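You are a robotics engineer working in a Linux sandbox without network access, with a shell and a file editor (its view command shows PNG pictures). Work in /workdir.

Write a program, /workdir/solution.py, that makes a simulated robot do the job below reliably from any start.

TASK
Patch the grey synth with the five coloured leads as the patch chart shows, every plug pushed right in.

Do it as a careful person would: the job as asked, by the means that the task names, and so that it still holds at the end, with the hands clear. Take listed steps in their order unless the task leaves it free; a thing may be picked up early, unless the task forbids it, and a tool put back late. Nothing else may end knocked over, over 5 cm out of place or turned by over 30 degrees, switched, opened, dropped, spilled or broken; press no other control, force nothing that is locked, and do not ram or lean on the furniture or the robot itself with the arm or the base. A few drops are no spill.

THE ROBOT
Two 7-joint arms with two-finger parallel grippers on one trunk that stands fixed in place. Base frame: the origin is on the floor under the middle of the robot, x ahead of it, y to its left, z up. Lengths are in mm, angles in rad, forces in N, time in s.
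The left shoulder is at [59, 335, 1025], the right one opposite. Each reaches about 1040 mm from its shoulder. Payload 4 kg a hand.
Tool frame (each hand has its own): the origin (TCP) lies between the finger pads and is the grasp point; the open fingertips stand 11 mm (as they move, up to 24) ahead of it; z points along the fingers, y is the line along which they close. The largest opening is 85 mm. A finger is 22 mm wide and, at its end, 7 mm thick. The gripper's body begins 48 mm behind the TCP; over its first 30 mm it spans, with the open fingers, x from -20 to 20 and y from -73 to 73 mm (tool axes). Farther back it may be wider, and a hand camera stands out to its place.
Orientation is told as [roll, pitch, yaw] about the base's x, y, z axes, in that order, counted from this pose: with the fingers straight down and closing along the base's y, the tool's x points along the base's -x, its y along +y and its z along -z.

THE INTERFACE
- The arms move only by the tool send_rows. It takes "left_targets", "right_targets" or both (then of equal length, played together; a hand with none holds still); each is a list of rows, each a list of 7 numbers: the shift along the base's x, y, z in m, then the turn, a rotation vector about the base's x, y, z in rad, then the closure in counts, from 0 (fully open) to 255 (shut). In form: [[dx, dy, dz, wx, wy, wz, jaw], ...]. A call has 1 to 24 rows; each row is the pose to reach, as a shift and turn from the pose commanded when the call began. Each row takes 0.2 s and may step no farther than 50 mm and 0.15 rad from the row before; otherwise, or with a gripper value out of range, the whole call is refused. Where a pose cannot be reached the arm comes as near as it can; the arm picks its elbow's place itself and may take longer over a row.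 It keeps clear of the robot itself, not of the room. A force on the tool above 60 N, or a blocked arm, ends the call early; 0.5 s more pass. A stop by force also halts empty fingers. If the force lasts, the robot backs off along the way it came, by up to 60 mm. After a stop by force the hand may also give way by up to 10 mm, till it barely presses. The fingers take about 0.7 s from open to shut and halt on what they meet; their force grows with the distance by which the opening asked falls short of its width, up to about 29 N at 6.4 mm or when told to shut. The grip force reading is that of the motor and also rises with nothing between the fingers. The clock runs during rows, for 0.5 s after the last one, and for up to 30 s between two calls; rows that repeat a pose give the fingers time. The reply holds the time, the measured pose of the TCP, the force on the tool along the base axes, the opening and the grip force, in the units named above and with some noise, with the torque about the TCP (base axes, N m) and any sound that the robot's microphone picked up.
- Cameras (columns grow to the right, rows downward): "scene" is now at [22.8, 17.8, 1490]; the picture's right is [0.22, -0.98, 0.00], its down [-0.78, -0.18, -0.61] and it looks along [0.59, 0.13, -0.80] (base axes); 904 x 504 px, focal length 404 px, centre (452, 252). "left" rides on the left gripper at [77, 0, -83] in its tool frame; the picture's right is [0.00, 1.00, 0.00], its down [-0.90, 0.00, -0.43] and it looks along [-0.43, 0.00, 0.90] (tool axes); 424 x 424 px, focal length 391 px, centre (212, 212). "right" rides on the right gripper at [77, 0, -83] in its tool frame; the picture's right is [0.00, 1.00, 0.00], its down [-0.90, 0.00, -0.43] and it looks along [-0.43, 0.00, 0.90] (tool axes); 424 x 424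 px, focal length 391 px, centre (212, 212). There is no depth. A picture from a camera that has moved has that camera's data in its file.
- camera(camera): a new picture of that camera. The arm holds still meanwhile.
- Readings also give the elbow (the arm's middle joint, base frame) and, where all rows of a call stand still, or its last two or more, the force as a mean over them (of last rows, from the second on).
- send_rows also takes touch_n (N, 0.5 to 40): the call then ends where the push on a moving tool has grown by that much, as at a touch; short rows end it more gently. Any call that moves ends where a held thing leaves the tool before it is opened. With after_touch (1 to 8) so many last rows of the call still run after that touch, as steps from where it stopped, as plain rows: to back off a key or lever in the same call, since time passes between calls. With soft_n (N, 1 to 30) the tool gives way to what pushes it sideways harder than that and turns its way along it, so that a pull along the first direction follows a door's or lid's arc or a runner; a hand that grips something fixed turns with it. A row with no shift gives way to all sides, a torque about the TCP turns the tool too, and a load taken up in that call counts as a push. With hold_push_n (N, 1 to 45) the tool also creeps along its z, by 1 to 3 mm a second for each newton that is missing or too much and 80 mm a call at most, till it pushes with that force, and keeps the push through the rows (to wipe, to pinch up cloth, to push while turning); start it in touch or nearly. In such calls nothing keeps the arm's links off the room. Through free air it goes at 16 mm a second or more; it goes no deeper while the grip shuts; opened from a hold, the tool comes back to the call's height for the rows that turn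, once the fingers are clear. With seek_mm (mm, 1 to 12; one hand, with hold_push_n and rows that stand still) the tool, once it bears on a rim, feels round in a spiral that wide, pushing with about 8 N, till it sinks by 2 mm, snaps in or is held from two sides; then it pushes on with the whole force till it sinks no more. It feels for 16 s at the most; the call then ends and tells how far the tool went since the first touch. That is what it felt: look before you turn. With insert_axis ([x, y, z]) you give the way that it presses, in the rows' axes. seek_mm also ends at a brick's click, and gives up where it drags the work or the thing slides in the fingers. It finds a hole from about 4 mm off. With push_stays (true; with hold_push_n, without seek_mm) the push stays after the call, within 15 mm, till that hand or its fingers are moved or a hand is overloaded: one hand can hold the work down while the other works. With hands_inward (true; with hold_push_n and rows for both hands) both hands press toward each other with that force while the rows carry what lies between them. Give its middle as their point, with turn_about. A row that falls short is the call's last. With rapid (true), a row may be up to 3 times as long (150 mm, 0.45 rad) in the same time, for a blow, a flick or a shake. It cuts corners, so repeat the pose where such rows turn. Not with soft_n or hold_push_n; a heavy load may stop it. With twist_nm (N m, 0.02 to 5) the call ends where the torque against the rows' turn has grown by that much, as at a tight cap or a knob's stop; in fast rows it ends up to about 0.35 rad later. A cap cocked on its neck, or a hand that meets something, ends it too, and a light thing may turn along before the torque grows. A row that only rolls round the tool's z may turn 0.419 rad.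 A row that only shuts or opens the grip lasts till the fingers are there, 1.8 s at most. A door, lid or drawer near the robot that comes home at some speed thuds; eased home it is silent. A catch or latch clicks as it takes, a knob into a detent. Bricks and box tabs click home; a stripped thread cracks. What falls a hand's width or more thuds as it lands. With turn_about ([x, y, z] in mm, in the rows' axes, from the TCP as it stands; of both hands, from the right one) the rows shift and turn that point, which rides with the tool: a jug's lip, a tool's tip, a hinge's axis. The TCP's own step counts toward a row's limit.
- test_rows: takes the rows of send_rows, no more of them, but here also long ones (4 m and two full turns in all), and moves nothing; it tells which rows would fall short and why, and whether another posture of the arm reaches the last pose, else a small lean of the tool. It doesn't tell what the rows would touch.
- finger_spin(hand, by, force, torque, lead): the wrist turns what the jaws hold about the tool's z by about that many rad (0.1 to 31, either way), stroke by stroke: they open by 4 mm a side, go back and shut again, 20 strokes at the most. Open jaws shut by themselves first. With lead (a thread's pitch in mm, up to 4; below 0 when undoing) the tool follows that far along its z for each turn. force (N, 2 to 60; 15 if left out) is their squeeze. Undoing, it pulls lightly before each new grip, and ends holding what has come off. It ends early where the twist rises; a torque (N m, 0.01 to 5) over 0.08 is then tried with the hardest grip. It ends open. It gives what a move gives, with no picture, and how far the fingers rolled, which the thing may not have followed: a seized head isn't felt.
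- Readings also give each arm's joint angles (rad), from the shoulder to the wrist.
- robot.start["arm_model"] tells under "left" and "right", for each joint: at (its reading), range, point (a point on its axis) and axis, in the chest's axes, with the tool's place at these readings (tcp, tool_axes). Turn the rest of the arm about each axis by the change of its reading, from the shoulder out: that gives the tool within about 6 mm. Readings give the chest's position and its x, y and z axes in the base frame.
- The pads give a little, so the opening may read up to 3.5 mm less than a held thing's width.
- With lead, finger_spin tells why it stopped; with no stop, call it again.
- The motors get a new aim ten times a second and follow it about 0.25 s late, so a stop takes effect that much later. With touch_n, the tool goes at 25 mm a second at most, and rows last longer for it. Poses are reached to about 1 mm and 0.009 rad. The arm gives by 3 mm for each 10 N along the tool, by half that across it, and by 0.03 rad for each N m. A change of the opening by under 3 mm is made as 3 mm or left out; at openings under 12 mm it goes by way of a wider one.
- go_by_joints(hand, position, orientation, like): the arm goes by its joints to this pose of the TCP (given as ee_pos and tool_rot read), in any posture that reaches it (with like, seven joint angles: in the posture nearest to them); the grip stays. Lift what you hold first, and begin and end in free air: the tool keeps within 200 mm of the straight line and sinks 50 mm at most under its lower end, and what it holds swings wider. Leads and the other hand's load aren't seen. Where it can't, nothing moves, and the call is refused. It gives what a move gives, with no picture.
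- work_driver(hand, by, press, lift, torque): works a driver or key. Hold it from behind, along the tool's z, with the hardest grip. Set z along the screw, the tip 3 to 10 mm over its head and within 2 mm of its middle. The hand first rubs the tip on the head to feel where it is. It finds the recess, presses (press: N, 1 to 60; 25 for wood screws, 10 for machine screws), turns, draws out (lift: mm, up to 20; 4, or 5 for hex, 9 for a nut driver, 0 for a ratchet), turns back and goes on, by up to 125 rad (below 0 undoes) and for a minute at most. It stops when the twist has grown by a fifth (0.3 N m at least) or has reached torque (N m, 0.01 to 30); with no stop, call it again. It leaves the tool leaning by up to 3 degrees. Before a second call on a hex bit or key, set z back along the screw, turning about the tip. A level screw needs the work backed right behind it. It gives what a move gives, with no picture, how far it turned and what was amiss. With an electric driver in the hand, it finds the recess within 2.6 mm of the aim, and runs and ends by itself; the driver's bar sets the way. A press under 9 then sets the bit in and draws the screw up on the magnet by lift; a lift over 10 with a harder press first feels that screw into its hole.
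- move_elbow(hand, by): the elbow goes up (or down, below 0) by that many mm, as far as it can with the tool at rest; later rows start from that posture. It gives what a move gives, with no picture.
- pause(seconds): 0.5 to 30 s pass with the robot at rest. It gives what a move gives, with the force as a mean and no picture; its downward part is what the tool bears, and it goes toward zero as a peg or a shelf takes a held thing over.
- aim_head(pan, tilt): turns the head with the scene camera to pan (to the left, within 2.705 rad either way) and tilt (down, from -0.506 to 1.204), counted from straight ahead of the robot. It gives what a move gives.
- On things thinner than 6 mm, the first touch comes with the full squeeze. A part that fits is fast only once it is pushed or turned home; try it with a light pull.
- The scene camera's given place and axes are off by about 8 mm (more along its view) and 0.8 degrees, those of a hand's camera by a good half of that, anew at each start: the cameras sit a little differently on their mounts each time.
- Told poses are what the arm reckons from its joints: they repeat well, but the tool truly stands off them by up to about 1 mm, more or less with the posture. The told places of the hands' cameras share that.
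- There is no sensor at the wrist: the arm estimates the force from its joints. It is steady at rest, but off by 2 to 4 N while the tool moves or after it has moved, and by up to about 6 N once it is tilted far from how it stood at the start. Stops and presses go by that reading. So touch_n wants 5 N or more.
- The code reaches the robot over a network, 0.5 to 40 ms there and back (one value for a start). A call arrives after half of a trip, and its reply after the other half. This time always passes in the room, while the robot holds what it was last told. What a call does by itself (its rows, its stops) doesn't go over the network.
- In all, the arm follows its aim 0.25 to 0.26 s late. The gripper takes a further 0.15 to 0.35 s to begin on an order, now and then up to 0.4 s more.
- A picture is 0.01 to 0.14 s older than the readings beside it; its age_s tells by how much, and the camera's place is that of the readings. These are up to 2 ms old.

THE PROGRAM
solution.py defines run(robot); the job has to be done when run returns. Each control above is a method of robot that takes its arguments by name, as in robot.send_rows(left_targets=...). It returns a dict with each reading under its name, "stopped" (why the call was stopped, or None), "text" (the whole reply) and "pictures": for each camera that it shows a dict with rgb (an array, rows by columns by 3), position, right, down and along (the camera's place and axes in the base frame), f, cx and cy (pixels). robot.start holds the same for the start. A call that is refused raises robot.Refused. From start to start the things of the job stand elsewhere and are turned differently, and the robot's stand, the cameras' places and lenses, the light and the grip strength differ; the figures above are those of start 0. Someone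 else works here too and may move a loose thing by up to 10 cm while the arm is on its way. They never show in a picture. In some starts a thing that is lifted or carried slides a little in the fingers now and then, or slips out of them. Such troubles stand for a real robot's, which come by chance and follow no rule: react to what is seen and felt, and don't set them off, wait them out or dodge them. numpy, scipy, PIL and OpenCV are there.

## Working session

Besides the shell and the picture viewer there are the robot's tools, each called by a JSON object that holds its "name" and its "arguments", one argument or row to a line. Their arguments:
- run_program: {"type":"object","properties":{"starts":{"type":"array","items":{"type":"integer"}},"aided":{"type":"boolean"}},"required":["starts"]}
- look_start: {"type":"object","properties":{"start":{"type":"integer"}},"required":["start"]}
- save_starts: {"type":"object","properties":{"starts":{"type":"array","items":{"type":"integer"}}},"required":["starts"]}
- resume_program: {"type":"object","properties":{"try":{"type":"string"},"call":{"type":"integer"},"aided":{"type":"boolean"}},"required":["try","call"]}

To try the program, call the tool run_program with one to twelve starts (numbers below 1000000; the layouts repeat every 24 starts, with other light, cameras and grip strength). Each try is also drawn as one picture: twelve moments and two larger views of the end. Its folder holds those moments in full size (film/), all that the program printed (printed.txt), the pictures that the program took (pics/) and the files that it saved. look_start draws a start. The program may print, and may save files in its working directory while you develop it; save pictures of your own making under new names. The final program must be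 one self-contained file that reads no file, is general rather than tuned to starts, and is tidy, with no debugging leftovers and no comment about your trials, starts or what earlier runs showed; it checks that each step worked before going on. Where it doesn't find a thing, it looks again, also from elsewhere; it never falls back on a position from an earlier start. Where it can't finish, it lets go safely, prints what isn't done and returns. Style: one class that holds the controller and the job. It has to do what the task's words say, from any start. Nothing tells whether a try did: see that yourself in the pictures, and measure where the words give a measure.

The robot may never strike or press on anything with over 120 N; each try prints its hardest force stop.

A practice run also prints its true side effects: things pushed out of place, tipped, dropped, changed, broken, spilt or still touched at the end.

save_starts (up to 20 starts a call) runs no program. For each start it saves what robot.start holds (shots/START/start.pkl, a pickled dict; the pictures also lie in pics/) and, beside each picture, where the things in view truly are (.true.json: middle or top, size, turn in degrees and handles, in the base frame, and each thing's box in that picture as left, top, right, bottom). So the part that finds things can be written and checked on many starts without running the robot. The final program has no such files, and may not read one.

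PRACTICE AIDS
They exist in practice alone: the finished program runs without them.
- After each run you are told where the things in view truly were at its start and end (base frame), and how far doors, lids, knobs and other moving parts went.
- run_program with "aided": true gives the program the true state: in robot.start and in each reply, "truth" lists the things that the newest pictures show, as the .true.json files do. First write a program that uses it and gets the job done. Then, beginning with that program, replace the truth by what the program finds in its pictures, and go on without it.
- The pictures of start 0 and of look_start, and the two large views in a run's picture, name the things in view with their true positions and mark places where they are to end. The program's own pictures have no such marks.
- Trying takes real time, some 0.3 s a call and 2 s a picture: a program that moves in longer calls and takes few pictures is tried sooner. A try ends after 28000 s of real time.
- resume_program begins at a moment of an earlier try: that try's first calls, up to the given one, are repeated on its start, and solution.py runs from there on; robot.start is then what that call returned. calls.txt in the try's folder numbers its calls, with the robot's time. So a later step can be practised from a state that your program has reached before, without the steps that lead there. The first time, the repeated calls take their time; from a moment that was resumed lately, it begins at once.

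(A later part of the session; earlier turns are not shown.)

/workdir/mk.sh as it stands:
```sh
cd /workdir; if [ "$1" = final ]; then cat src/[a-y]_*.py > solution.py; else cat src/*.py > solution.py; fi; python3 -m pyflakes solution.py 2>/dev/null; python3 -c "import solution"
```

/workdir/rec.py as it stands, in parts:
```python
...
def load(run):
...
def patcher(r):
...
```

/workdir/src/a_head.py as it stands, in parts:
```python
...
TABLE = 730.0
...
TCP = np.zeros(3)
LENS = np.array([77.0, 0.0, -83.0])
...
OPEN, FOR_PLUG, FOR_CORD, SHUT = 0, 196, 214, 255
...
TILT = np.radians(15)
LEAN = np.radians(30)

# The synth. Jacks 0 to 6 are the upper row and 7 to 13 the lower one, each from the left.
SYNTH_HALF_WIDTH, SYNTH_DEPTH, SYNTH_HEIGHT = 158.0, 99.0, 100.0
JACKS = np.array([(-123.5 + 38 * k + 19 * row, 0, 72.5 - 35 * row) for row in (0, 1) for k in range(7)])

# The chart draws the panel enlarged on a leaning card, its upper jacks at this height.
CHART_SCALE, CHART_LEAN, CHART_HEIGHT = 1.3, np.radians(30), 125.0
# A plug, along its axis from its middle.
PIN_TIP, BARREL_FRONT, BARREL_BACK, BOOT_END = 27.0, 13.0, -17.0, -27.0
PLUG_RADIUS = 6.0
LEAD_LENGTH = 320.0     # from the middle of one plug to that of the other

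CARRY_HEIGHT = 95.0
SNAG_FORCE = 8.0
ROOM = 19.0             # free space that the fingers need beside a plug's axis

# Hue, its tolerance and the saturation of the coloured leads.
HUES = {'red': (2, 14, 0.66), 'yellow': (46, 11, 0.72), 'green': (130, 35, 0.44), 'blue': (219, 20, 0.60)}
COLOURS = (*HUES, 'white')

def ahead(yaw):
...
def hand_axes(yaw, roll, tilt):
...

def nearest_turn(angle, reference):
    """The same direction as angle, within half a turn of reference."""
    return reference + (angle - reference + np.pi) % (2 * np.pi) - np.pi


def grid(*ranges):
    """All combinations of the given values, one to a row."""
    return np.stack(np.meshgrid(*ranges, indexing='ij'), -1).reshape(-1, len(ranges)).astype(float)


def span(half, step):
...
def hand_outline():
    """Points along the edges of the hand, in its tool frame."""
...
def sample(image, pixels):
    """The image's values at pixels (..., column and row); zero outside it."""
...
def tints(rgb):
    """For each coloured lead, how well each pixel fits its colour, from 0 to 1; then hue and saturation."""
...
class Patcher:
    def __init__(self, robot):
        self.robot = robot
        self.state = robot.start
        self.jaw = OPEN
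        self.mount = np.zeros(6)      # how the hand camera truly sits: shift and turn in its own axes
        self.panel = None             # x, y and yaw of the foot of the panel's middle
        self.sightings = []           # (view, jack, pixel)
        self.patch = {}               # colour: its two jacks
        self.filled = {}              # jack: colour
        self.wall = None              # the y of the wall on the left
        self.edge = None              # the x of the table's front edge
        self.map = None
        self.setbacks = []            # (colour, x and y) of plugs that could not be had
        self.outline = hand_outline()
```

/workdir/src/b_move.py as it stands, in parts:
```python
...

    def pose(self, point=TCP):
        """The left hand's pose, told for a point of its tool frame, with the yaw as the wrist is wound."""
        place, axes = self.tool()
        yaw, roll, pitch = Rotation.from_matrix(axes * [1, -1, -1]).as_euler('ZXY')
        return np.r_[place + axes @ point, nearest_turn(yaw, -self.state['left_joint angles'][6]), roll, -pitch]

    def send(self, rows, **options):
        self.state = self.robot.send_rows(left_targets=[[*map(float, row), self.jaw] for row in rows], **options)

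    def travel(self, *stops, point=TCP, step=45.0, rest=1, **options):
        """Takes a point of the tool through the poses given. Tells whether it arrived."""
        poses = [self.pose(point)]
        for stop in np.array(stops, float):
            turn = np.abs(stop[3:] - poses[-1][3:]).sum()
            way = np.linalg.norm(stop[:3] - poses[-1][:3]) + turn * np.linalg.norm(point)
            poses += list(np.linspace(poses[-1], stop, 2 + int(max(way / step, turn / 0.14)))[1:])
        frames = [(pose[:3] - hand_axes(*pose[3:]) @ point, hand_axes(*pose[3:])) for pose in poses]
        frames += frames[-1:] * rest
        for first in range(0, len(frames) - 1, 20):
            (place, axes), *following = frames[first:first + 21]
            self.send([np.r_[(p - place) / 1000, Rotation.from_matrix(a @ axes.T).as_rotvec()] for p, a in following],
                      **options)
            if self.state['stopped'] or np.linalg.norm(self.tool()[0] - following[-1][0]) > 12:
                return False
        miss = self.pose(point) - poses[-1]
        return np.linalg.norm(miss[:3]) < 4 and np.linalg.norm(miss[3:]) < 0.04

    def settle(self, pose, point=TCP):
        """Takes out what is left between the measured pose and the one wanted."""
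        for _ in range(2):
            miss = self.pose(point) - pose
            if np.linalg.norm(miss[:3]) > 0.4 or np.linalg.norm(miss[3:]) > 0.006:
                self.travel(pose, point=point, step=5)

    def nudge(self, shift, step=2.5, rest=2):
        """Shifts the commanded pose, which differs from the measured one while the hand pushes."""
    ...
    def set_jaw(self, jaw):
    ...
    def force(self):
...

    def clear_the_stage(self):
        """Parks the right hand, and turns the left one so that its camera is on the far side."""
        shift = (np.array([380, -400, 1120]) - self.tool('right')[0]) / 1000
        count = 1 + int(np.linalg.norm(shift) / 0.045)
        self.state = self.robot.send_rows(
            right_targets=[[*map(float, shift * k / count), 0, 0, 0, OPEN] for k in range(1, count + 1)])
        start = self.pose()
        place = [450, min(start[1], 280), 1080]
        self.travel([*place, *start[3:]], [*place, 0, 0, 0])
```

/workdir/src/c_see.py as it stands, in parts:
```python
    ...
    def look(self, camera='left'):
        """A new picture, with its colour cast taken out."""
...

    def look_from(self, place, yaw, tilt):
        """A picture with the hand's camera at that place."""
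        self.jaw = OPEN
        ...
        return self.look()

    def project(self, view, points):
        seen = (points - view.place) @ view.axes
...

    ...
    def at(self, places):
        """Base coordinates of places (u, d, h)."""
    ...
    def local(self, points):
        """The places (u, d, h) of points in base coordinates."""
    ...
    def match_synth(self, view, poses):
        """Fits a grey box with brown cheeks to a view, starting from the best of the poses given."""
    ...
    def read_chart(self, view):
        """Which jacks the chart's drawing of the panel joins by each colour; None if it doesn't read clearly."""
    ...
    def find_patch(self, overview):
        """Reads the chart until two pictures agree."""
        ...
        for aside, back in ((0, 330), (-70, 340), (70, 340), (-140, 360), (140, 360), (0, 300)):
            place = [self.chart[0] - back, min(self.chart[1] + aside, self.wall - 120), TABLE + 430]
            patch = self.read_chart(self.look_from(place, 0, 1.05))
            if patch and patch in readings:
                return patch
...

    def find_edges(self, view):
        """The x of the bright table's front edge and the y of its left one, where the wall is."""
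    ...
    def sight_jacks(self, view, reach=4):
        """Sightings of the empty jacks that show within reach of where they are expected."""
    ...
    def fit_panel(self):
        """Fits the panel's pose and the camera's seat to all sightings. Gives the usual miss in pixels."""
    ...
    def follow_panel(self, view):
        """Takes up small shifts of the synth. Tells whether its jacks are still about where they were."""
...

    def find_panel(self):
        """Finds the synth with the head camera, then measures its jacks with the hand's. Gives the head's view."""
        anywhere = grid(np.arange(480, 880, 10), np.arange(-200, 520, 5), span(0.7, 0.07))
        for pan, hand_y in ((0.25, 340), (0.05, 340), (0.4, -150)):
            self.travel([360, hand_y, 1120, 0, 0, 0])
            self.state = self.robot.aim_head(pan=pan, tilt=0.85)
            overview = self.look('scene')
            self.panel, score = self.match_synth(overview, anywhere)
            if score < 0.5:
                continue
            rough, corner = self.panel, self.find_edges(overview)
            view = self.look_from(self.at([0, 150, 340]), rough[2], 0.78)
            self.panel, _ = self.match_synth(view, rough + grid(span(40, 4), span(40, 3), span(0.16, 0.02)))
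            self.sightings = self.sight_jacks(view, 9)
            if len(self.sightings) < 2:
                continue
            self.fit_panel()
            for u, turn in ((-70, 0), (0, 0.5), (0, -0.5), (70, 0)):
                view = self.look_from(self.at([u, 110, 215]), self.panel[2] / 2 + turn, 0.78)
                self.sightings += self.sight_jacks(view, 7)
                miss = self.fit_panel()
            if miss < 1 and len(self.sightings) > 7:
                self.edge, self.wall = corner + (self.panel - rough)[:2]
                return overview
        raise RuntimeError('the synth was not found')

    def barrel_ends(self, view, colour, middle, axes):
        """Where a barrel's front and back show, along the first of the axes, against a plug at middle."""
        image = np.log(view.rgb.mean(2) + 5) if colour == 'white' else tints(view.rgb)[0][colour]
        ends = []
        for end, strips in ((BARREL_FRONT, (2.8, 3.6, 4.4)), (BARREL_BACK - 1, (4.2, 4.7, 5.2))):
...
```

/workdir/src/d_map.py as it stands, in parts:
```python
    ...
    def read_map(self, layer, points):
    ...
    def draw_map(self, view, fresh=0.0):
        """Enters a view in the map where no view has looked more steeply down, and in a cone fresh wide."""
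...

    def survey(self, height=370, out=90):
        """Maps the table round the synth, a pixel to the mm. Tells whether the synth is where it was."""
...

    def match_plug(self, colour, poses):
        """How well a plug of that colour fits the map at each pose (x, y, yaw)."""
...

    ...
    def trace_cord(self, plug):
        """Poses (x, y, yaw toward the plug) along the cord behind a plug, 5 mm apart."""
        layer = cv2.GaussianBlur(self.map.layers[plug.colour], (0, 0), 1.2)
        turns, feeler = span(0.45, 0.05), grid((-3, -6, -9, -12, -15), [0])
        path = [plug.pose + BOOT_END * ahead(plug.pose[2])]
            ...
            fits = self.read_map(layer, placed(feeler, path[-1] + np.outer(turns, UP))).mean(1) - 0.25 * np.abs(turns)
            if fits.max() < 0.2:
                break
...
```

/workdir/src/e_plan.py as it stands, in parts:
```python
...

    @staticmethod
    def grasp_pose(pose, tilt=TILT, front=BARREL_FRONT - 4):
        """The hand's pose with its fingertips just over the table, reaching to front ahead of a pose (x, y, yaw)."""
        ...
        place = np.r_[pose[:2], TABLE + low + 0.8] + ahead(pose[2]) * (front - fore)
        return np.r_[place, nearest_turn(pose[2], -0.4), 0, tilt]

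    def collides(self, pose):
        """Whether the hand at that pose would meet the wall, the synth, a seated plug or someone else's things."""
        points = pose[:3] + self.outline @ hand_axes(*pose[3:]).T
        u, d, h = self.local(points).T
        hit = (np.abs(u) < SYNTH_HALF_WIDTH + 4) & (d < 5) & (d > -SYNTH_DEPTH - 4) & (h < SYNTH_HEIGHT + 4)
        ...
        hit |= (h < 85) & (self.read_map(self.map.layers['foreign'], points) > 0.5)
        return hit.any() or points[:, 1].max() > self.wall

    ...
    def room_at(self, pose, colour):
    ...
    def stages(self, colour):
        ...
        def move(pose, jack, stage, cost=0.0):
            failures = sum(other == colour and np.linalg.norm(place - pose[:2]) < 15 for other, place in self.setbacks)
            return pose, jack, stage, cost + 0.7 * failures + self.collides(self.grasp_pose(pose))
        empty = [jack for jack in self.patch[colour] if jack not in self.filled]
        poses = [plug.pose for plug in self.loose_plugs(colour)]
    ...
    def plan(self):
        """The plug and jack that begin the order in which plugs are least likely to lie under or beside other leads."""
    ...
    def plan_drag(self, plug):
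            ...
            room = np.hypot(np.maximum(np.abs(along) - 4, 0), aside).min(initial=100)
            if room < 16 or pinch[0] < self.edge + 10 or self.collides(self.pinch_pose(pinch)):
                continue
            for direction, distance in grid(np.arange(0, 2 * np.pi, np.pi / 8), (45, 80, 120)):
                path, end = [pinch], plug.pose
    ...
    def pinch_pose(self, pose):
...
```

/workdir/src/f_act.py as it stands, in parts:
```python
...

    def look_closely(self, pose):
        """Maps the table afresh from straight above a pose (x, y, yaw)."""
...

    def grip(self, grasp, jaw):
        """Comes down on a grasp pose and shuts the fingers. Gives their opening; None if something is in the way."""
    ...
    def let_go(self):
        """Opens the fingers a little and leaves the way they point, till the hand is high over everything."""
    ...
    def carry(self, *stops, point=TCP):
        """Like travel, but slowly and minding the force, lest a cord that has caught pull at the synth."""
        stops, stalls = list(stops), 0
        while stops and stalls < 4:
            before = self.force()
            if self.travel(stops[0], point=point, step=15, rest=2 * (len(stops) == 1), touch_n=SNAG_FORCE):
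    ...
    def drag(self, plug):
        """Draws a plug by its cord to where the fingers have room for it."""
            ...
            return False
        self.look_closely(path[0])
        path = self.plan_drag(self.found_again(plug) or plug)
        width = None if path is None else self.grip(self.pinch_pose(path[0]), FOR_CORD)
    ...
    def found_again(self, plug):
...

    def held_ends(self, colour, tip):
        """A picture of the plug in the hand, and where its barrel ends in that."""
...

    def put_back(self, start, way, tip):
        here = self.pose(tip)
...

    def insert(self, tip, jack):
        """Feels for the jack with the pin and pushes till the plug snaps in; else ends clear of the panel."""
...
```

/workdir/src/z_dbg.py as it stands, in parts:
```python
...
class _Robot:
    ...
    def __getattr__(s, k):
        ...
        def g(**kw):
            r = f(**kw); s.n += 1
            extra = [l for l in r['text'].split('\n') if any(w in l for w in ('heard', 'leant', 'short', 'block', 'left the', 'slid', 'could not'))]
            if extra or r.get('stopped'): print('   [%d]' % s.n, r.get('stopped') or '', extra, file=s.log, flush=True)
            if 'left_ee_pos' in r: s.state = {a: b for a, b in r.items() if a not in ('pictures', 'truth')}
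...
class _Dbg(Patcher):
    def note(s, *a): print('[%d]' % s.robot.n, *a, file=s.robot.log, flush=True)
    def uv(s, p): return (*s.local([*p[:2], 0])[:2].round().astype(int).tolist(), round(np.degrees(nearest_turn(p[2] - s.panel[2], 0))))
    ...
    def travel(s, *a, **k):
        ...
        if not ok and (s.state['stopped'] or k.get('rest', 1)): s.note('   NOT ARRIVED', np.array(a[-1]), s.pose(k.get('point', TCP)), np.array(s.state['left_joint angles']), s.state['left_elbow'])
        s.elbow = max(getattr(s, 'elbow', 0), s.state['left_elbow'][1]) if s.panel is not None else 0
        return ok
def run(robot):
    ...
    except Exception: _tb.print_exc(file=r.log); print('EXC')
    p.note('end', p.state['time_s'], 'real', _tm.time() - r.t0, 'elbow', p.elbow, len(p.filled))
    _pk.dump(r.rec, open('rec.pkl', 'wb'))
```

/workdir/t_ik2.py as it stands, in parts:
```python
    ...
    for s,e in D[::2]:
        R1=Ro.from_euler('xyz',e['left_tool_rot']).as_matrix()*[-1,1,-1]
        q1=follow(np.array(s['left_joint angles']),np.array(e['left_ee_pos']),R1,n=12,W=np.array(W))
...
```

View /workdir/map999.png

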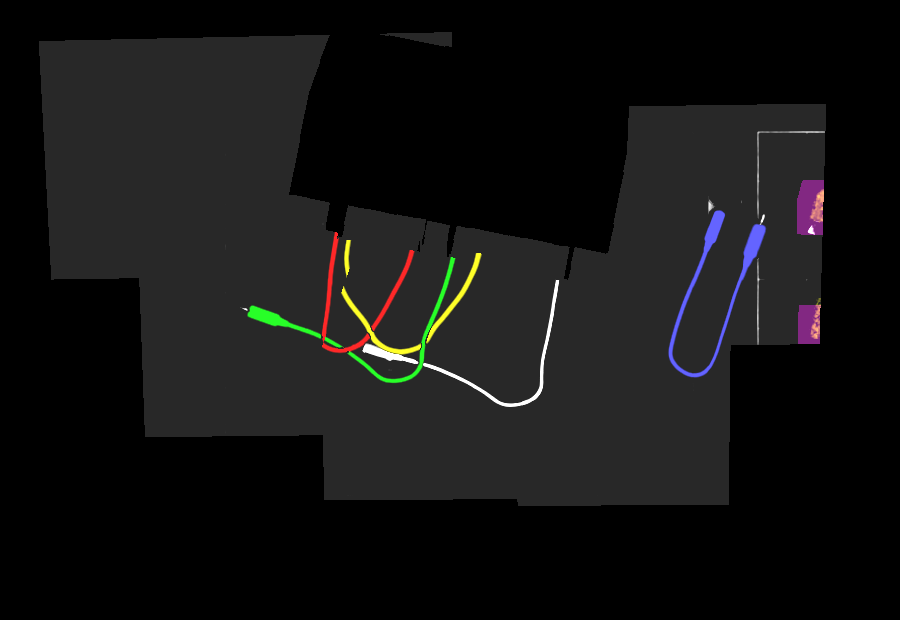

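View /workdir/runs/010_start13/map238.png

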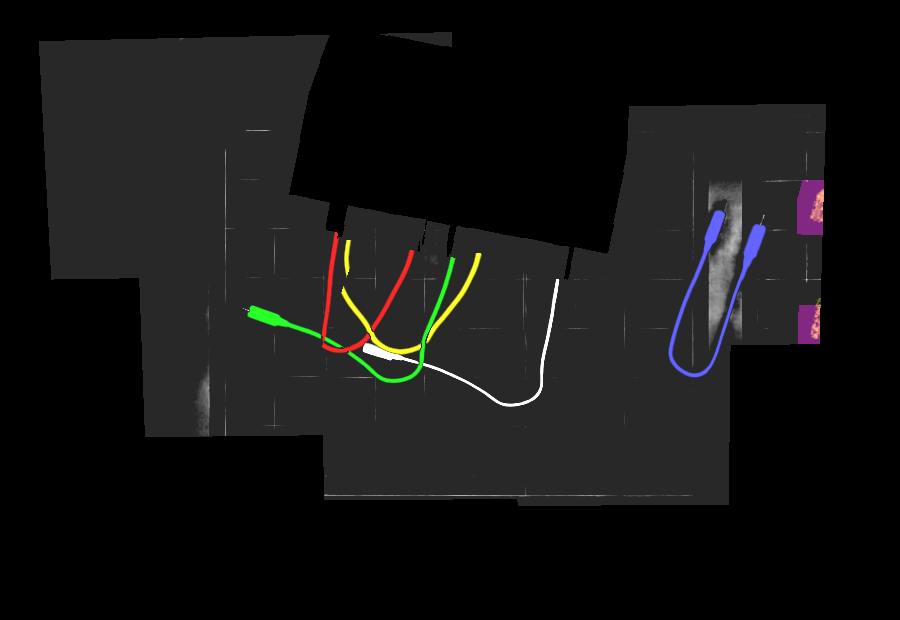

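```bash
cd /workdir && python3 - <<'E'
def edit(f,*pairs):
    s=open('src/'+f).read()
    for a,b in pairs:
        if isinstance(a,tuple):
            i=s.index(a[0]); j=s.index(a[1],i) if a[1] else len(s); s=s[:i]+b+s[j:]
        else:
            assert s.count(a)==1,(f,a,s.count(a)); s=s.replace(a,b)
    open('src/'+f,'w').write(s)
open('ed.py','w').write('''def edit(f,*pairs):
    s=open('/workdir/src/'+f).read()
    for a,b in pairs:
        if isinstance(a,tuple):
            i=s.index(a[0]); j=s.index(a[1],i) if a[1] else len(s); s=s[:i]+b+s[j:]
        else:
            assert s.count(a)==1,(f,a,s.count(a)); s=s.replace(a,b)
    open('/workdir/src/'+f,'w').write(s)
''')
edit('a_head.py',
("LEAN = np.radians(30)\n","""LEAN = np.radians(30)

# The left arm. Its posture is changed at HOME, where there is room on all sides.
SHOULDER, WRIST = np.array([59.0, 335.0, 1025.0]), np.array([0.0, 0.0, -309.0])
WRIST_REACH, ELBOW_RADIUS = 712.0, 55.0
HOME = np.array([470.0, 200.0, 1030.0, 0.0, 0.0, 0.2])
"""),
("def grid(*ranges):",'''def tool_frames(poses, point=TCP, step=45.0):
    """The tool's places and axes, a row apart, that take a point of it through the poses."""
    poses = np.array(poses, float)
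    path = [poses[0]]
    for stop in poses[1:]:
        turn = np.abs(stop[3:] - path[-1][3:]).sum()
        way = np.linalg.norm(stop[:3] - path[-1][:3]) + turn * np.linalg.norm(point)
        path += list(np.linspace(path[-1], stop, 2 + int(max(way / step, turn / 0.14)))[1:])
    return [(pose[:3] - hand_axes(*pose[3:]) @ point, hand_axes(*pose[3:])) for pose in path]


def grid(*ranges):'''),
(("def nearest_turn","def tool_frames"),'''def nearest_turn(angle, reference=-0.4):
    """The same direction as angle, within half a turn of reference, by default the way the arm reaches out."""
    return reference + (angle - reference + np.pi) % (2 * np.pi) - np.pi


'''),
(("        self.patch = {} ","    # ----")if 0 else ("        self.patch = {} ",None),'''        self.chart = None             # x, y and yaw of the drawing on the chart
        self.patch = {}               # colour: its two jacks
        self.filled = {}              # jack: colour
        self.checked = True           # whether the synth and its plugs are known to be as noted
        self.wall = SHOULDER[1] + 120     # the y of the wall on the left; taken as close till it is seen
        self.edge = None              # the x of the table's front edge
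        self.map = None
        self.setbacks = []            # (colour, x and y) of plugs that could not be had
        self.outline = hand_outline()

'''))
edit('b_move.py',
(("    def pose(self","    def settle"),'''    def pose(self, point=TCP):
        """The left hand's pose, told for a point of its tool frame."""
        place, axes = self.tool()
        yaw, roll, pitch = Rotation.from_matrix(axes * [1, -1, -1]).as_euler('ZXY')
        return np.r_[place + axes @ point, nearest_turn(yaw), roll, -pitch]

    def send(self, rows, **options):
        self.state = self.robot.send_rows(left_targets=[[*map(float, row), self.jaw] for row in rows], **options)
        self.checked &= not self.heard('pop')

    def heard(self, sound):
        return any(line.startswith('heard') and sound in line for line in self.state['text'].splitlines())

    def travel(self, *stops, point=TCP, step=45.0, rest=1, **options):
        """Takes a point of the tool through the poses given. Tells whether it arrived."""
        frames = tool_frames([self.pose(point), *stops], point, step)
        frames += frames[-1:] * rest
        for first in range(0, len(frames) - 1, 20):
            (place, axes), *following = frames[first:first + 21]
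            self.send([np.r_[(p - place) / 1000, Rotation.from_matrix(a @ axes.T).as_rotvec()] for p, a in following],
                      **options)
            if self.state['stopped'] or np.linalg.norm(self.tool()[0] - following[-1][0]) > 12:
                return False
        miss = self.pose(point) - stops[-1]
        return np.linalg.norm(miss[:3]) < 4 and np.linalg.norm(miss[3:]) < 0.04

'''),
(("    def clear_the_stage",None),'''    def arm(self, postures):
        """For each row of joint angles: the joints' places and axes, and the tool's place and axes."""
        model = self.robot.start['arm_model']['left']
        turn = np.tile(np.transpose(self.state['chest axes']), (len(postures), 1, 1))
        shift, places, axes = self.state['chest position'], [], []
        for point, axis, angles in zip(model['point'], model['axis'], (postures - model['at']).T):
            places.append(turn @ point + shift)
            axes.append(turn @ axis)
            turn = Rotation.from_rotvec(axes[-1] * angles[:, None]).as_matrix() @ turn
            shift = places[-1] - turn @ point
        return np.stack(places, 1), np.stack(axes, 1), turn @ model['tcp'] + shift, turn @ np.transpose(model['tool_axes'])

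    def foresee(self, postures, frames):
        """Where postures lead as the arm follows tool frames by the least joint motion, and their margins.

        A margin tells how far the elbow stays from the wall and the head, and the joints from their ends.
        """
        low, high = np.transpose(self.robot.start['arm_model']['left']['range'])
        margins = []
        for place, axes in frames:
            joints, spins, tcp, tool = self.arm(postures)
            effects = np.concatenate([np.cross(spins, tcp[:, None] - joints) / 1000, spins], 2)
            miss = np.c_[(place - tcp) / 1000, Rotation.from_matrix(axes @ tool.transpose(0, 2, 1)).as_rotvec()]
            elbow = joints[:, 3]
            margins += [self.wall - ELBOW_RADIUS - elbow[:, 1], np.hypot(elbow[:, 0], elbow[:, 1]) - 170,
                        250 * np.minimum(postures - low, high - postures).min(1)]
            postures = postures + (miss[:, None] @ np.linalg.pinv(effects, 0.01))[:, 0]
        return postures, np.min(margins, 0)

    def take_posture(self, *poses):
        """Puts the arm, at home, into the posture from which it follows the hand through the poses most freely."""
        guesses = np.array([(0.3 + 0.7 * swing, 0.3, swing, 1.7, -0.3 * swing, 1, -0.3) for swing in span(1.6, 0.1)])
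        postures, _ = self.foresee(guesses, tool_frames([HOME]) * 6)
        _, margins = self.foresee(postures, tool_frames([HOME, *poses, HOME], step=25))
        self.note('posture', margins.round()[::2], ndimage.minimum_filter1d(margins, 3).argmax())
        turn = Rotation.from_matrix(hand_axes(*HOME[3:]) * [-1, 1, -1]).as_euler('xyz')
        self.state = self.robot.go_by_joints(hand='left', position=HOME[:3].tolist(), orientation=turn.tolist(),
                                             like=postures[ndimage.minimum_filter1d(margins, 3).argmax()].tolist())
        self.note('   took', postures[ndimage.minimum_filter1d(margins, 3).argmax()], np.array(self.state['left_joint angles']), self.pose() - HOME)

    def prepare(self, *poses):
        """Changes the arm's posture unless it can follow the hand through the poses and home as it is."""
        frames = tool_frames([self.pose(), *poses, HOME], step=25)
        if self.foresee(np.array([self.state['left_joint angles']]), frames)[1][0] < 35:
            self.travel(HOME)
            self.take_posture(*poses)

    def clear_the_stage(self):
        """Parks the right hand and takes the left one home, where its camera is on the far side."""
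        shift = (np.array([380, -400, 1120]) - self.tool('right')[0]) / 1000
        count = 1 + int(np.linalg.norm(shift) / 0.045)
        self.state = self.robot.send_rows(
            right_targets=[[*map(float, shift * k / count), 0, 0, 0, OPEN] for k in range(1, count + 1)])
        self.travel(np.r_[HOME[:3], self.pose()[3:]])
        self.take_posture()

'''))
edit('c_see.py',
(("    def look_from","    def project"),'''    def look_from(self, *stations, then=()):
        """Pictures with the hand's camera at each station (x, y, z, yaw, tilt), ready to go through the poses then."""
        poses = [np.r_[place - hand_axes(yaw, 0, tilt) @ LENS, yaw, 0, tilt] for *place, yaw, tilt in stations]
        self.prepare(*poses, *then)
        self.jaw, views = OPEN, []
        for pose in poses:
            self.travel(pose, rest=3)
            views.append(self.look())
        return views

'''),
("""            place = [self.chart[0] - back, min(self.chart[1] + aside, self.wall - 120), TABLE + 430]
            patch = self.read_chart(self.look_from(place, 0, 1.05))
""","""            station = (self.chart[0] - back, min(self.chart[1] + aside, self.wall - 120), TABLE + 430, 0, 1.05)
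            patch = self.read_chart(*self.look_from(station))
"""),
(("    def find_panel","    def barrel_ends"),'''    def find_panel(self):
        """Finds the synth with the head camera, then measures its jacks with the hand's. Gives the head's view."""
        anywhere = grid(np.arange(480, 880, 10), np.arange(-200, 520, 5), span(0.7, 0.07))
        for pan, hand_y in ((0.25, 340), (0.05, 340), (0.4, -100)):
            aside = [360, hand_y, 1120, 0, 0, 0]
            self.prepare(aside)
            self.travel(aside)
            self.state = self.robot.aim_head(pan=pan, tilt=0.85)
            overview = self.look('scene')
            self.panel, score = self.match_synth(overview, anywhere)
            if score < 0.5:
                continue
            rough, corner = self.panel, self.find_edges(overview)
            self.edge, self.wall = corner
            view, = self.look_from((*self.at([0, 150, 340]), rough[2], 0.78))
            self.panel, _ = self.match_synth(view, rough + grid(span(40, 4), span(40, 3), span(0.16, 0.02)))
            self.sightings = self.sight_jacks(view, 9)
            if len(self.sightings) < 2:
                continue
            self.fit_panel()
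            for view in self.look_from(*[(*self.at([u, 110, 215]), self.panel[2] / 2 + turn, 0.78)
                                         for u, turn in ((-70, 0), (0, -0.5), (0, 0.5), (70, 0))]):
                self.sightings += self.sight_jacks(view, 7)
                miss = self.fit_panel()
            if miss < 1 and len(self.sightings) > 7:
                self.edge, self.wall = corner + (self.panel - rough)[:2]
                return overview
        raise RuntimeError('the synth was not found')

'''),
(("    def barrel_ends",None),'''    def barrel_shifts(self, view, colour, middle, axis):
        """How far along the axis a barrel's front and back show off those of a plug at middle; NaN if unseen."""
        image = np.log(view.rgb.mean(2) + 5) if colour == 'white' else tints(view.rgb)[0][colour]
        side = np.cross(axis, middle - view.place)
        axes, shifts, found = np.array([axis, side / np.linalg.norm(side)]), span(12, 0.1), []
        for end, strips in ((BARREL_FRONT, (2.8, 3.6, 4.4)), (BARREL_BACK - 2, (4.2, 4.7, 5.2))):
            points = middle + grid(end + shifts, (*strips, *np.negative(strips))) @ axes
            profile = sample(image, self.project(view, points)).reshape(len(shifts), -1).mean(1)
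            fall = ndimage.gaussian_filter1d(profile, 5, order=1, mode='nearest') * -np.sign(end)
            found.append(shifts[fall.argmax()] if fall.max() > 0.004 else np.nan)
        return np.array(found)

'''))
edit('d_map.py',
(("    def survey","    def match_plug"),'''    def survey(self, apart, out, height):
        """Maps the table round the synth, a pixel to the mm. Tells whether the synth is where it was."""
        corner = np.round(self.panel[:2]) - [400, 450]
        x, y = np.meshgrid(np.arange(620) + corner[0], np.arange(900) + corner[1])
        self.map = SimpleNamespace(corner=corner, layers={}, slant=np.full(x.shape, np.inf),
                                   points=np.dstack([x, y, np.full(x.shape, TABLE + PLUG_RADIUS)]))
        places = self.at([(-apart, out, height), (0, out + 30, height), (apart, out, height)])
        places[:, 1] = np.clip(places[:, 1], -150, self.wall - 110)
        views = self.look_from(*[(*place, 0, 0.52) for place in places[::1 if self.pose()[1] > self.panel[1] else -1]])
        for view in views:
            self.draw_map(view)
        return any(self.sight_jacks(view) for view in views)

'''),
("""        layer = cv2.GaussianBlur(self.map.layers[plug.colour], (0, 0), 1.2)
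""","""        crossing = 0.3 * np.maximum.reduce([self.map.layers[colour] for colour in COLOURS])
        layer = cv2.GaussianBlur(np.maximum(self.map.layers[plug.colour], crossing), (0, 0), 1.2)
"""),
("(-3, -6, -9, -12, -15)","np.arange(-18, 0, 3)"),("if fits.max() < 0.2:","if fits.max() < 0.12:"))
edit('e_plan.py',
("nearest_turn(pose[2], -0.4)","nearest_turn(pose[2])"),
('''"""Whether the hand at that pose would meet the wall, the synth, a seated plug or someone else's things."""
        points = pose[:3] + self.outline @ hand_axes(*pose[3:]).T
''','''"""Whether a hand pose is out of reach or meets the wall, the synth, a seated plug or other things."""
        axes = hand_axes(*pose[3:])
        if np.linalg.norm(pose[:3] + axes @ WRIST - SHOULDER) > WRIST_REACH or abs(pose[3]) > 2.3:
            return True
        points = pose[:3] + self.outline @ axes.T
'''),
("points[:, 1].max() > self.wall","points[:, 1].max() > self.wall - 6"),
("""    @staticmethod
    def lean_for""",'''    def failures(self, colour, pose):
        """How often a plug has been left lying at that pose."""
        return sum(other == colour and np.linalg.norm(place - pose[:2]) < 15 for other, place in self.setbacks)

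    @staticmethod
    def lean_for'''),
("""            failures = sum(other == colour and np.linalg.norm(place - pose[:2]) < 15 for other, place in self.setbacks)
            return pose, jack, stage, cost + 0.7 * failures + self.collides(self.grasp_pose(pose))
""","""            return pose, jack, stage, cost + 0.7 * self.failures(colour, pose) + self.collides(self.grasp_pose(pose))
"""),
("""            if room < 16 or pinch[0] < self.edge + 10 or self.collides(self.pinch_pose(pinch)):
                continue
""","""            if (room < max(16 - 2 * self.failures(plug.colour, plug.pose), 8) or pinch[0] < self.edge + 10
                    or self.read_map(self.map.layers[plug.colour], pinch[None])[0] < 0.4
                    or self.collides(self.pinch_pose(pinch))):
                continue
"""))
edit('f_act.py',
(("    def look_closely","    def grip"),'''    def look_closely(self, pose, then):
        """Maps the table afresh from straight above a pose (x, y, yaw), ready to go through the hand poses then."""
        view, = self.look_from((*pose[:2], TABLE + 230, nearest_turn(pose[2]), 0.35), then=then)
        self.draw_map(view, fresh=0.3)

'''),
("        self.look_closely(path[0])\n","        self.look_closely(path[0], [self.pinch_pose(pose) for pose in path])\n"),
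("""        while stops and stalls < 4:
""","""        while stops and stalls < 4 and self.state['left_grip_width'] > 1:
"""),
(("    def held_ends","    def put_back"),'''    def route(self, start, jack):
        """The poses by which a plug is taken from a hand pose at the table to where its jack can be seen."""
        u, d, _ = self.local(start[:3])
        way = [np.r_[start[:2], TABLE + CARRY_HEIGHT, start[3:]]]
        if d < 30:
            way.append(np.r_[self.at([u, 50, CARRY_HEIGHT]), start[3:]])
        return [*way, np.r_[self.at([JACKS[jack, 0], 50, CARRY_HEIGHT + 10]), self.panel[2], 0, TILT + 0.35]]

    def tip_in_hand(self, pose, grasp):
        """Where the pin's tip is in the tool frame, once a plug at pose (x, y, yaw) has been gripped."""
        tip = np.r_[pose[:2], TABLE + PLUG_RADIUS] + PIN_TIP * ahead(grasp[3])
        return (tip - grasp[:3]) @ hand_axes(*grasp[3:]) * [1, 0, 1]

    def ready_to_insert(self, colour, tip):
        """Whether a picture shows the synth in its place and the plug in the fingers as it was gripped."""
        view = self.look()
        place, axes = view.tool
        axis = axes @ hand_axes(0, 0, TILT)[0]
        shifts = self.barrel_shifts(view, colour, place + axes @ tip - PIN_TIP * axis, axis)
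        before = self.panel
        in_place = self.follow_panel(view)
        self.note('front', shifts, 'width', self.state['left_grip_width'], 'panel', (self.panel - before) * [1, 1, 100])
        self.checked &= in_place
        return in_place and (np.abs(shifts) < 2).any()

    def transfer(self, plug, jack):
        """Takes a plug from the table to a jack and pushes it home; if that fails, puts it back."""
        width = self.grip(self.grasp_pose(plug.pose), FOR_PLUG)
        self.note('shut', width)
        if width is None or abs(width - 2 * PLUG_RADIUS) > 2:
            return False
        tip = self.tip_in_hand(plug.pose, self.pose())
        start = self.pose(tip)
        way = self.route(start, jack)
        if self.carry(*way, point=tip) and self.ready_to_insert(plug.colour, tip) and self.insert(tip, jack):
            return True
        self.put_back(start, way[:-1], tip)
        return False

'''),
(("    def insert",None),'''    def jack_axes(self, jack):
        """The directions into a jack, and to the right and up as the hand leans there."""
        return hand_axes(self.panel[2], self.lean_for(jack, self.filled), 0) * [1, 1, -1]

    def jack_pose(self, jack, *offset):
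        """The hand's pose, told for the pin's tip, at an offset along a jack's axes."""
        place = self.at(JACKS[jack]) + self.jack_axes(jack) @ offset
        return np.r_[place, self.panel[2], self.lean_for(jack, self.filled), TILT]

    def depth(self, tip, jack):
        return (self.pose(tip)[:3] - self.at(JACKS[jack])) @ ahead(self.panel[2])

    def push_home(self, tip, jack, pushed, unloaded):
        """Pushes a plug on from the depth commanded so far, and eases off. Tells whether it snapped in."""
        forward, _, up = self.jack_axes(jack).T
        way, snapped = forward + 0.08 * up, False
        for target in (18, 20.5, 23, 25.5, 28, 30.5):
            self.nudge((target - pushed) * way)
            pushed = target
            self.note(' push', pushed, (self.pose(tip)[:3] - self.at(JACKS[jack])) @ self.jack_axes(jack), self.force() - unloaded)
            snapped = self.heard('snap') and self.depth(tip, jack) > PIN_LENGTH - 4
            if snapped or (unloaded - self.force()) @ forward > PUSH_FORCE:
                break
        self.nudge((self.depth(tip, jack) + 1 - pushed) * way, step=4)
        return snapped

    def insert(self, tip, jack):
        """Feels for the jack with the pin and pushes the plug home; else ends clear of the panel."""
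        forward = ahead(self.panel[2])
        over = self.jack_pose(jack, -18, 0, max(25, 85 - JACKS[jack, 2]))
        if self.carry(over, self.jack_pose(jack, -12, 0, 0.7), point=tip):
            for right, high in ((0, 0), (0, 2.2), (0, -2.2), (2, 0), (-2, 0), (0, 4.4), (2, 2.5), (-2, 2.5)):
                aim = self.jack_pose(jack, -4, right, high + 0.7)
                self.travel(aim, point=tip, step=3, rest=2)
                self.settle(aim, tip)
                unloaded = self.force()
                self.nudge(11 * forward)
                self.note(' probe', right, high, (self.pose(tip)[:3] - self.at(JACKS[jack])) @ self.jack_axes(jack), self.force() - unloaded, 'roll', round(aim[4], 2))
                if self.depth(tip, jack) > 3.3:
                    if self.push_home(tip, jack, 7, unloaded):
                        return True
                    self.nudge(-22 * forward, step=4)
                    break
                self.nudge(-11 * forward, step=4)
            self.travel(self.jack_pose(jack, -14, 0, 0), point=tip, step=4)
        self.travel(over, point=tip, step=12)
        return False

    def press_in(self, jack, out):
        """Grips a plug that stands out of its jack and pushes it home."""
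        tip = self.tip_in_hand(np.zeros(3), self.grasp_pose(np.zeros(3)))
        high, over, on = (self.jack_pose(jack, PIN_LENGTH - out, 0, height) for height in (130, 50, 0))
        self.prepare(high, on)
        self.jaw = FOR_PLUG
        if self.travel(high, over, point=tip, step=25) and self.carry(on, point=tip):
            unloaded = self.force()
            self.set_jaw(SHUT)
            self.set_jaw(SHUT)
            self.push_home(tip, jack, PIN_LENGTH - out, unloaded)
        self.let_go()

    # ------------------------------------------------------------------ the job

    def inspect(self):
        """Looks at the plugs in the panel. Strikes off those that are gone; gives how far others stand out."""
        views = self.look_from(*[(*self.at([u, 110, 215]), self.panel[2], 0.78) for u in (-85, 0, 85)])
        if not self.follow_panel(views[1]):
            self.find_panel()
            return None
        standing_out = {}
        for jack, colour in list(self.filled.items()):
            middle = self.at(JACKS[jack] + [0, BARREL_FRONT, 0])
            outs = -np.array([self.barrel_shifts(view, colour, middle, ahead(self.panel[2]))[1] for view in views])
            self.note('inspect', jack, colour, outs)
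            if np.isnan(outs).all():
                del self.filled[jack]
            elif not (np.abs(outs) < 2.5).any():
                standing_out[jack] = np.nanmax(outs)
        return standing_out

    def check_panel(self):
        standing_out = self.inspect()
        self.checked = standing_out == {}
        for jack, out in (standing_out or {}).items():
            if self.lean_for(jack, self.filled) is None:
                raise RuntimeError(f'the {self.filled[jack]} plug stands out and cannot be got at')
            self.press_in(jack, out)

    def place(self, plug, jack):
        """Takes a plug to its jack or, if the fingers have no room for it, draws it to where they have."""
        grasp, free = self.grasp_pose(plug.pose), False
        self.note('==', plug.colour, jack, self.uv(plug.pose), 'room', round(self.room_at(plug.pose, plug.colour)))
        if not self.collides(grasp):
            self.look_closely(plug.pose, [grasp, *self.route(grasp, jack), self.jack_pose(jack, -20, 0, 20)])
            seen = self.found_again(plug)
            if seen is None:
                self.note('not found again')
                return False
            plug = seen
            self.note('close', self.uv(plug.pose), round(plug.score, 2), 'room', round(self.room_at(plug.pose, plug.colour)))
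            free = self.room_at(plug.pose, plug.colour) > ROOM - 2 * self.failures(plug.colour, plug.pose)
        if not free:
            return self.drag(plug)
        seated = self.transfer(plug, jack)
        self.let_go()
        if seated:
            self.filled[jack] = plug.colour
            self.checked &= len(self.filled) < 2 * len(COLOURS)
        return seated

    def patch_all(self):
        self.clear_the_stage()
        self.patch = self.find_patch(self.find_panel())
        self.note('panel', self.panel, self.mount, len(self.sightings), 'wall', round(self.wall), 'edge', round(self.edge), self.patch)
        searches = 0
        for _ in range(ROUNDS):
            if not self.checked:
                self.check_panel()
            elif len(self.filled) == 2 * len(COLOURS):
                return
            elif not self.survey(*SURVEYS[searches % len(SURVEYS)]):
                self.note('no jacks seen')
                self.checked, searches = False, searches + 1
            elif (step := self.plan()) is None:
                searches += 1
                if searches > len(SURVEYS):
                    raise RuntimeError('no more plugs were found that can be put in')
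            elif self.place(*step):
                searches = 0
            else:
                self.setbacks.append((step[0].colour, step[0].pose[:2]))
        raise RuntimeError('too many attempts failed')

    def run(self):
        try:
            self.patch_all()
        except (RuntimeError, self.robot.Refused) as trouble:
            open_leads = [colour for colour in COLOURS if list(self.filled.values()).count(colour) < 2]
            print(f'Not done: {trouble}. Leads not patched: {", ".join(open_leads) or "none"}.')
        self.let_go()
        self.travel(HOME)


def run(robot):
    Patcher(robot).run()
'''))
edit('a_head.py',
("PLUG_RADIUS = 6.0\n","PLUG_RADIUS, PIN_LENGTH = 6.0, PIN_TIP - BARREL_FRONT\n"),
("SNAG_FORCE = 8.0\n","SNAG_FORCE = 8.0\nPUSH_FORCE = 17.0       # more would shift the synth\n"),
("beside a plug's axis\n","""beside a plug's axis
ROUNDS = 45
# Where the table is mapped from: how far to either side, in front of the panel and up.
SURVEYS = ((190, 90, 370), (270, 190, 370), (260, 10, 330), (110, 130, 280))
"""))
edit('z_dbg.py',
("        s.elbow = max(getattr(s, 'elbow', 0), s.state['left_elbow'][1]) if s.panel is not None else 0\n","        s.elbow = max(getattr(s, 'elbow', -999), s.state['left_elbow'][1] - s.wall) if s.chart is not None else -999\n"),
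("    p.note('end', p.state['time_s'], 'real', _tm.time() - r.t0, 'elbow', p.elbow, len(p.filled))","    p.note('end', p.state['time_s'], 'real', round(_tm.time() - r.t0), 'elbow', round(p.elbow), len(p.filled)); print('filled', len(p.filled), 'time', p.state['time_s'], 'setbacks', len(p.setbacks))"),
("for l in r['text'].split('\\n') if any(w in l for w in ('heard',","for l in r['text'].split('\\n') if l != 'heard: snap' and any(w in l for w in ('heard',"),
("extra = [l for l","extra = [l[:130] for l"),
("r.get('stopped') or '', extra","(r.get('stopped') or '')[:110], extra"))
E
sh mk.sh && cat > t_insp.py <<'E'
import numpy as np,rec,sys
from solution import *
np.set_printoptions(precision=1,suppress=True,linewidth=200)
for run in sys.argv[1:]:
    R=rec.load(run)
    for n,r in R.items():
        if r['jaw']==SHUT and r['filled'] and abs(r['state']['left_tool_rot'][1])>.5:
            p,v=rec.patcher(r); o=[]
            for j,c in p.filled.items():
                m=p.at(JACKS[j]+[0,13,0]); px=p.project(v,m)
                if 25<px[0]<400: o.append(f"{c[0]}{j}:{p.barrel_shifts(v,c,m,ahead(p.panel[2]))[1]:.1f}")
            print(run,n,' '.join(o))
p,v=rec.patcher(r); p.robot.start=__import__('pickle').load(open('shots/0/start.pkl','rb'))
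np.set_printoptions(precision=2)
g=np.array([(0.3 + 0.7 * swing, 0.3, swing, 1.7, -0.3 * swing, 1, -0.3) for swing in span(1.6, 0.2)])
q,_=p.foresee(g,tool_frames([HOME])*6); J,_,t,_=p.arm(q); print(np.c_[q,J[:,3],t])
E
python3 t_insp.py 010_start0 010_start13
```

```text
010_start0 173 
010_start0 202 g10:1.9
010_start0 230 g10:1.9 y4:1.4
010_start0 260 b11:1.6
010_start0 313 y7:1.0
010_start13 67 
010_start13 96 
010_start13 124 r0:1.5 r9:1.9
010_start13 178 r9:1.5
010_start13 208 r9:1.9 g10:1.6
010_start13 343 w13:1.0 y4:1.2
010_start13 367 w13:1.5 y4:1.7
[[  -0.45    0.35   -1.07    1.71    0.46    1.13   -0.74  180.54  397.29 1422.42  470.    200.   1030.  ]
 [  -0.43    0.34   -1.04    1.71    0.44    1.12   -0.73  177.67  393.21 1423.94  470.    200.   1030.  ]
 [  -0.39    0.31   -0.97    1.71    0.4     1.11   -0.69  171.73  384.41 1426.92  470.    200.   1030.  ]
 [  -0.31    0.28   -0.85    1.71    0.34    1.09   -0.64  163.43  371.13 1430.68  470.    200.   1030.  ]
 [  -0.21    0.25   -0.7     1.71    0.28    1.07   -0.58  155.28  356.84 1433.83  470.    200.   1030.  ]
 [  -0.08    0.22   -0.53    1.72    0.22    1.06   -0.52  148.23  343.27 1436.05  470.    200.   1030.  ]
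 [   0.06    0.2    -0.36    1.72    0.17    1.05   -0.47  142.31  330.82 1437.47  470.    200.   1030.  ]
 [   0.21    0.19   -0.17    1.73    0.12    1.05   -0.43  137.27  319.31 1438.3   470.    200.   1030.  ]
 [   0.36    0.18    0.01    1.73    0.08    1.04   -0.39  132.84  308.32 1438.67  470.    200.   1030.  ]
 [   0.52    0.18    0.19    1.74    0.03    1.04   -0.34  128.79  297.41 1438.65  470.    200.   1030.  ]
 [   0.67    0.18    0.38    1.74   -0.01    1.04   -0.3   124.94  286.05 1438.23  470.    200.   1030.  ]
 [   0.82    0.19    0.57    1.75   -0.06    1.04   -0.25  121.14  273.64 1437.32  470.    200.   1030.  ]
 [   0.97    0.21    0.75    1.75   -0.11    1.05   -0.2   117.28  259.38 1435.69  470.    200.   1030.  ]
 [   1.1     0.23    0.93    1.75   -0.17    1.05   -0.13  113.41  242.46 1432.97  470.    200.   1030.  ]
 [   1.21    0.27    1.1     1.76   -0.24    1.07   -0.06  109.84  222.67 1428.71  470.    200.   1030.  ]
 [   1.29    0.31    1.23    1.76   -0.31    1.09    0.01  107.25  202.34 1423.09  470.    200.   1030.  ]
 [   1.33    0.35    1.31    1.76   -0.36    1.11    0.07  106.06  187.11 1418.04  470.    200.   1030.  ]]
```

```bash
cd /workdir && python3 - <<'E'
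from ed import edit
edit('a_head.py',("[470.0, 200.0, 1030.0, 0.0, 0.0, 0.2]","[520.0, 200.0, 1010.0, 0.0, 0.0, 0.15]"))
edit('c_see.py',("BARREL_BACK - 2,","BARREL_BACK,"))
edit('f_act.py',("return in_place and (np.abs(shifts) < 2).any()","return in_place and (np.abs(shifts - HELD_SHIFTS) < 2).any()"))
edit('a_head.py',("LEAD_LENGTH = 320.0 ","HELD_SHIFTS = (0, -2)   # the hand's camera sees a held barrel aslant, so its back shows farther off\nLEAD_LENGTH = 320.0 "))
E
sh mk.sh; cat > lg.sh <<'E'
# usage: lg.sh RUN [starts...]  short digest
r=$1; shift
for s in "$@"; do echo "#### $r $s"; grep -v -E "standoff| push|down|true in|plan cost|loose|close|shut 1[12]|took|posture" runs/${r}_start$s/log.txt | sed -e 's/ width 1[12].[05]//' -e 's/panel \[ *[-0-9. ]*\]$//' -e "s/{'red.*//" | cut -c1-200; done
E
```

```text
(no output)
```

{"name": "run_program", "arguments": {
  "starts": [0,13],
  "aided": true
}}

```text
start 0: the program ran to its end; ended at 750 s after 518 calls; force stops 0; side effects: none; picture: runs/011_start0/film.png
truly, at the start (base frame, mm): green patch lead middle [604.0, 402.0, 733.0]; green plug middle [698.0, 408.0, 736.0], turned -99.0 degrees; green plug middle [692.0, 366.0, 736.0], turned -99.0 degrees; red patch lead middle [557.0, 262.0, 733.0]; red plug middle [629.0, 322.0, 736.0], turned -63.0 degrees; red plug middle [648.0, 284.0, 736.0], turned -63.0 degrees; white patch lead middle [522.0, 154.0, 733.0]; white plug middle [616.0, 149.0, 736.0], turned -105.0 degrees; white plug middle [605.0, 109.0, 736.0], turned -105.0 degrees; yellow patch lead middle [470.0, 30.0, 733.0]; yellow plug middle [562.0, 52.0, 736.0], turned -90.0 degrees; yellow plug middle [562.0, 10.0, 736.0], turned -90.0 degrees; blue patch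 lead middle [518.0, -37.0, 733.0]; blue plug middle [609.0, -62.0, 736.0], turned -119.0 degrees; blue plug middle [589.0, -99.0, 736.0], turned -119.0 degrees; patch synth middle [726.0, 75.0, 780.0], turned -87.0 degrees
truly, at the end (base frame, mm): green patch lead middle [558.0, 107.0, 743.0]; green plug middle [556.0, 237.0, 736.0], turned 2.0 degrees; green plug middle [665.0, 63.0, 767.0], turned -87.0 degrees; red patch lead middle [590.0, 148.0, 762.0]; red plug middle [658.0, 195.0, 802.0], turned -87.0 degrees; red plug middle [663.0, 101.0, 767.0], turned -98.0 degrees; white patch lead middle [580.0, 26.0, 752.0]; white plug middle [637.0, 137.0, 737.0], turned -47.0 degrees; white plug middle [670.0, -51.0, 767.0], turned -88.0 degrees; yellow patch lead middle [584.0, 99.0, 760.0]; yellow plug middle [659.0, 177.0, 767.0], turned -87.0 degrees; yellow plug middle [666.0, 44.0, 802.0], turned -87.0 degrees; blue patch lead middle [582.0, 48.0, 769.0]; blue plug middle [666.0, 25.0, 767.0], turned -87.0 degrees; blue plug middle [664.0, 82.0, 802.0], turned -86.0 degrees; patch synth middle [726.0, 75.0, 780.0], turned -87.0 degrees
Not done: too many attempts failed. Leads not patched: green, white.
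filled 8 time 750.3 setbacks 35

start 13: the program ran to its end; ended at 1575 s after 964 calls; force stops 0; side effects: none; picture: runs/011_start13/film.png
truly, at the start (base frame, mm): green patch lead middle [591.0, 367.0, 733.0]; green plug middle [676.0, 406.0, 736.0], turned -78.0 degrees; green plug middle [685.0, 365.0, 736.0], turned -78.0 degrees; red patch lead middle [525.0, 209.0, 733.0]; red plug middle [601.0, 263.0, 736.0], turned -68.0 degrees; red plug middle [617.0, 224.0, 736.0], turned -68.0 degrees; white patch lead middle [484.0, 88.0, 734.0]; white plug middle [553.0, 151.0, 736.0], turned -58.0 degrees; white plug middle [573.0, 115.0, 736.0], turned -63.0 degrees; yellow patch lead middle [538.0, 50.0, 733.0]; yellow plug middle [632.0, 55.0, 736.0], turned -100.0 degrees; yellow plug middle [625.0, 13.0, 736.0], turned -100.0 degrees; blue patch lead middle [612.0, -125.0, 733.0]; blue plug middle [705.0, -136.0, 736.0], turned -110.0 degrees; blue plug middle [691.0, -175.0, 736.0], turned -110.0 degrees; model head middle [511.0, -255.0, 740.0], turned -60.0 degrees
truly, at the end (base frame, mm): green patch lead middle [667.0, 152.0, 744.0]; green plug middle [637.0, 285.0, 736.0], turned 6.0 degrees; green plug middle [787.0, 107.0, 767.0], turned -86.0 degrees; red patch lead middle [694.0, 192.0, 763.0]; red plug middle [784.0, 145.0, 767.0], turned -85.0 degrees; white patch lead middle [709.0, 1.0, 766.0]; white plug middle [794.0, 13.0, 802.0], turned -86.0 degrees; white plug middle [796.0, -7.0, 767.0], turned -86.0 degrees; yellow patch lead middle [702.0, 143.0, 762.0]; yellow plug middle [777.0, 220.0, 767.0], turned -85.0 degrees; yellow plug middle [788.0, 88.0, 802.0], turned -86.0 degrees; blue patch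 lead middle [579.0, -28.0, 733.0]; blue plug middle [651.0, -98.0, 736.0], turned -142.0 degrees; blue plug middle [614.0, -106.0, 736.0], turned -137.0 degrees; patch synth middle [847.0, 121.0, 780.0], turned -85.0 degrees; model hip block middle [515.0, -360.0, 742.0], turned -78.0 degrees
Not done: too many attempts failed. Leads not patched: green, blue.
filled 7 time 1575.2 setbacks 1
```

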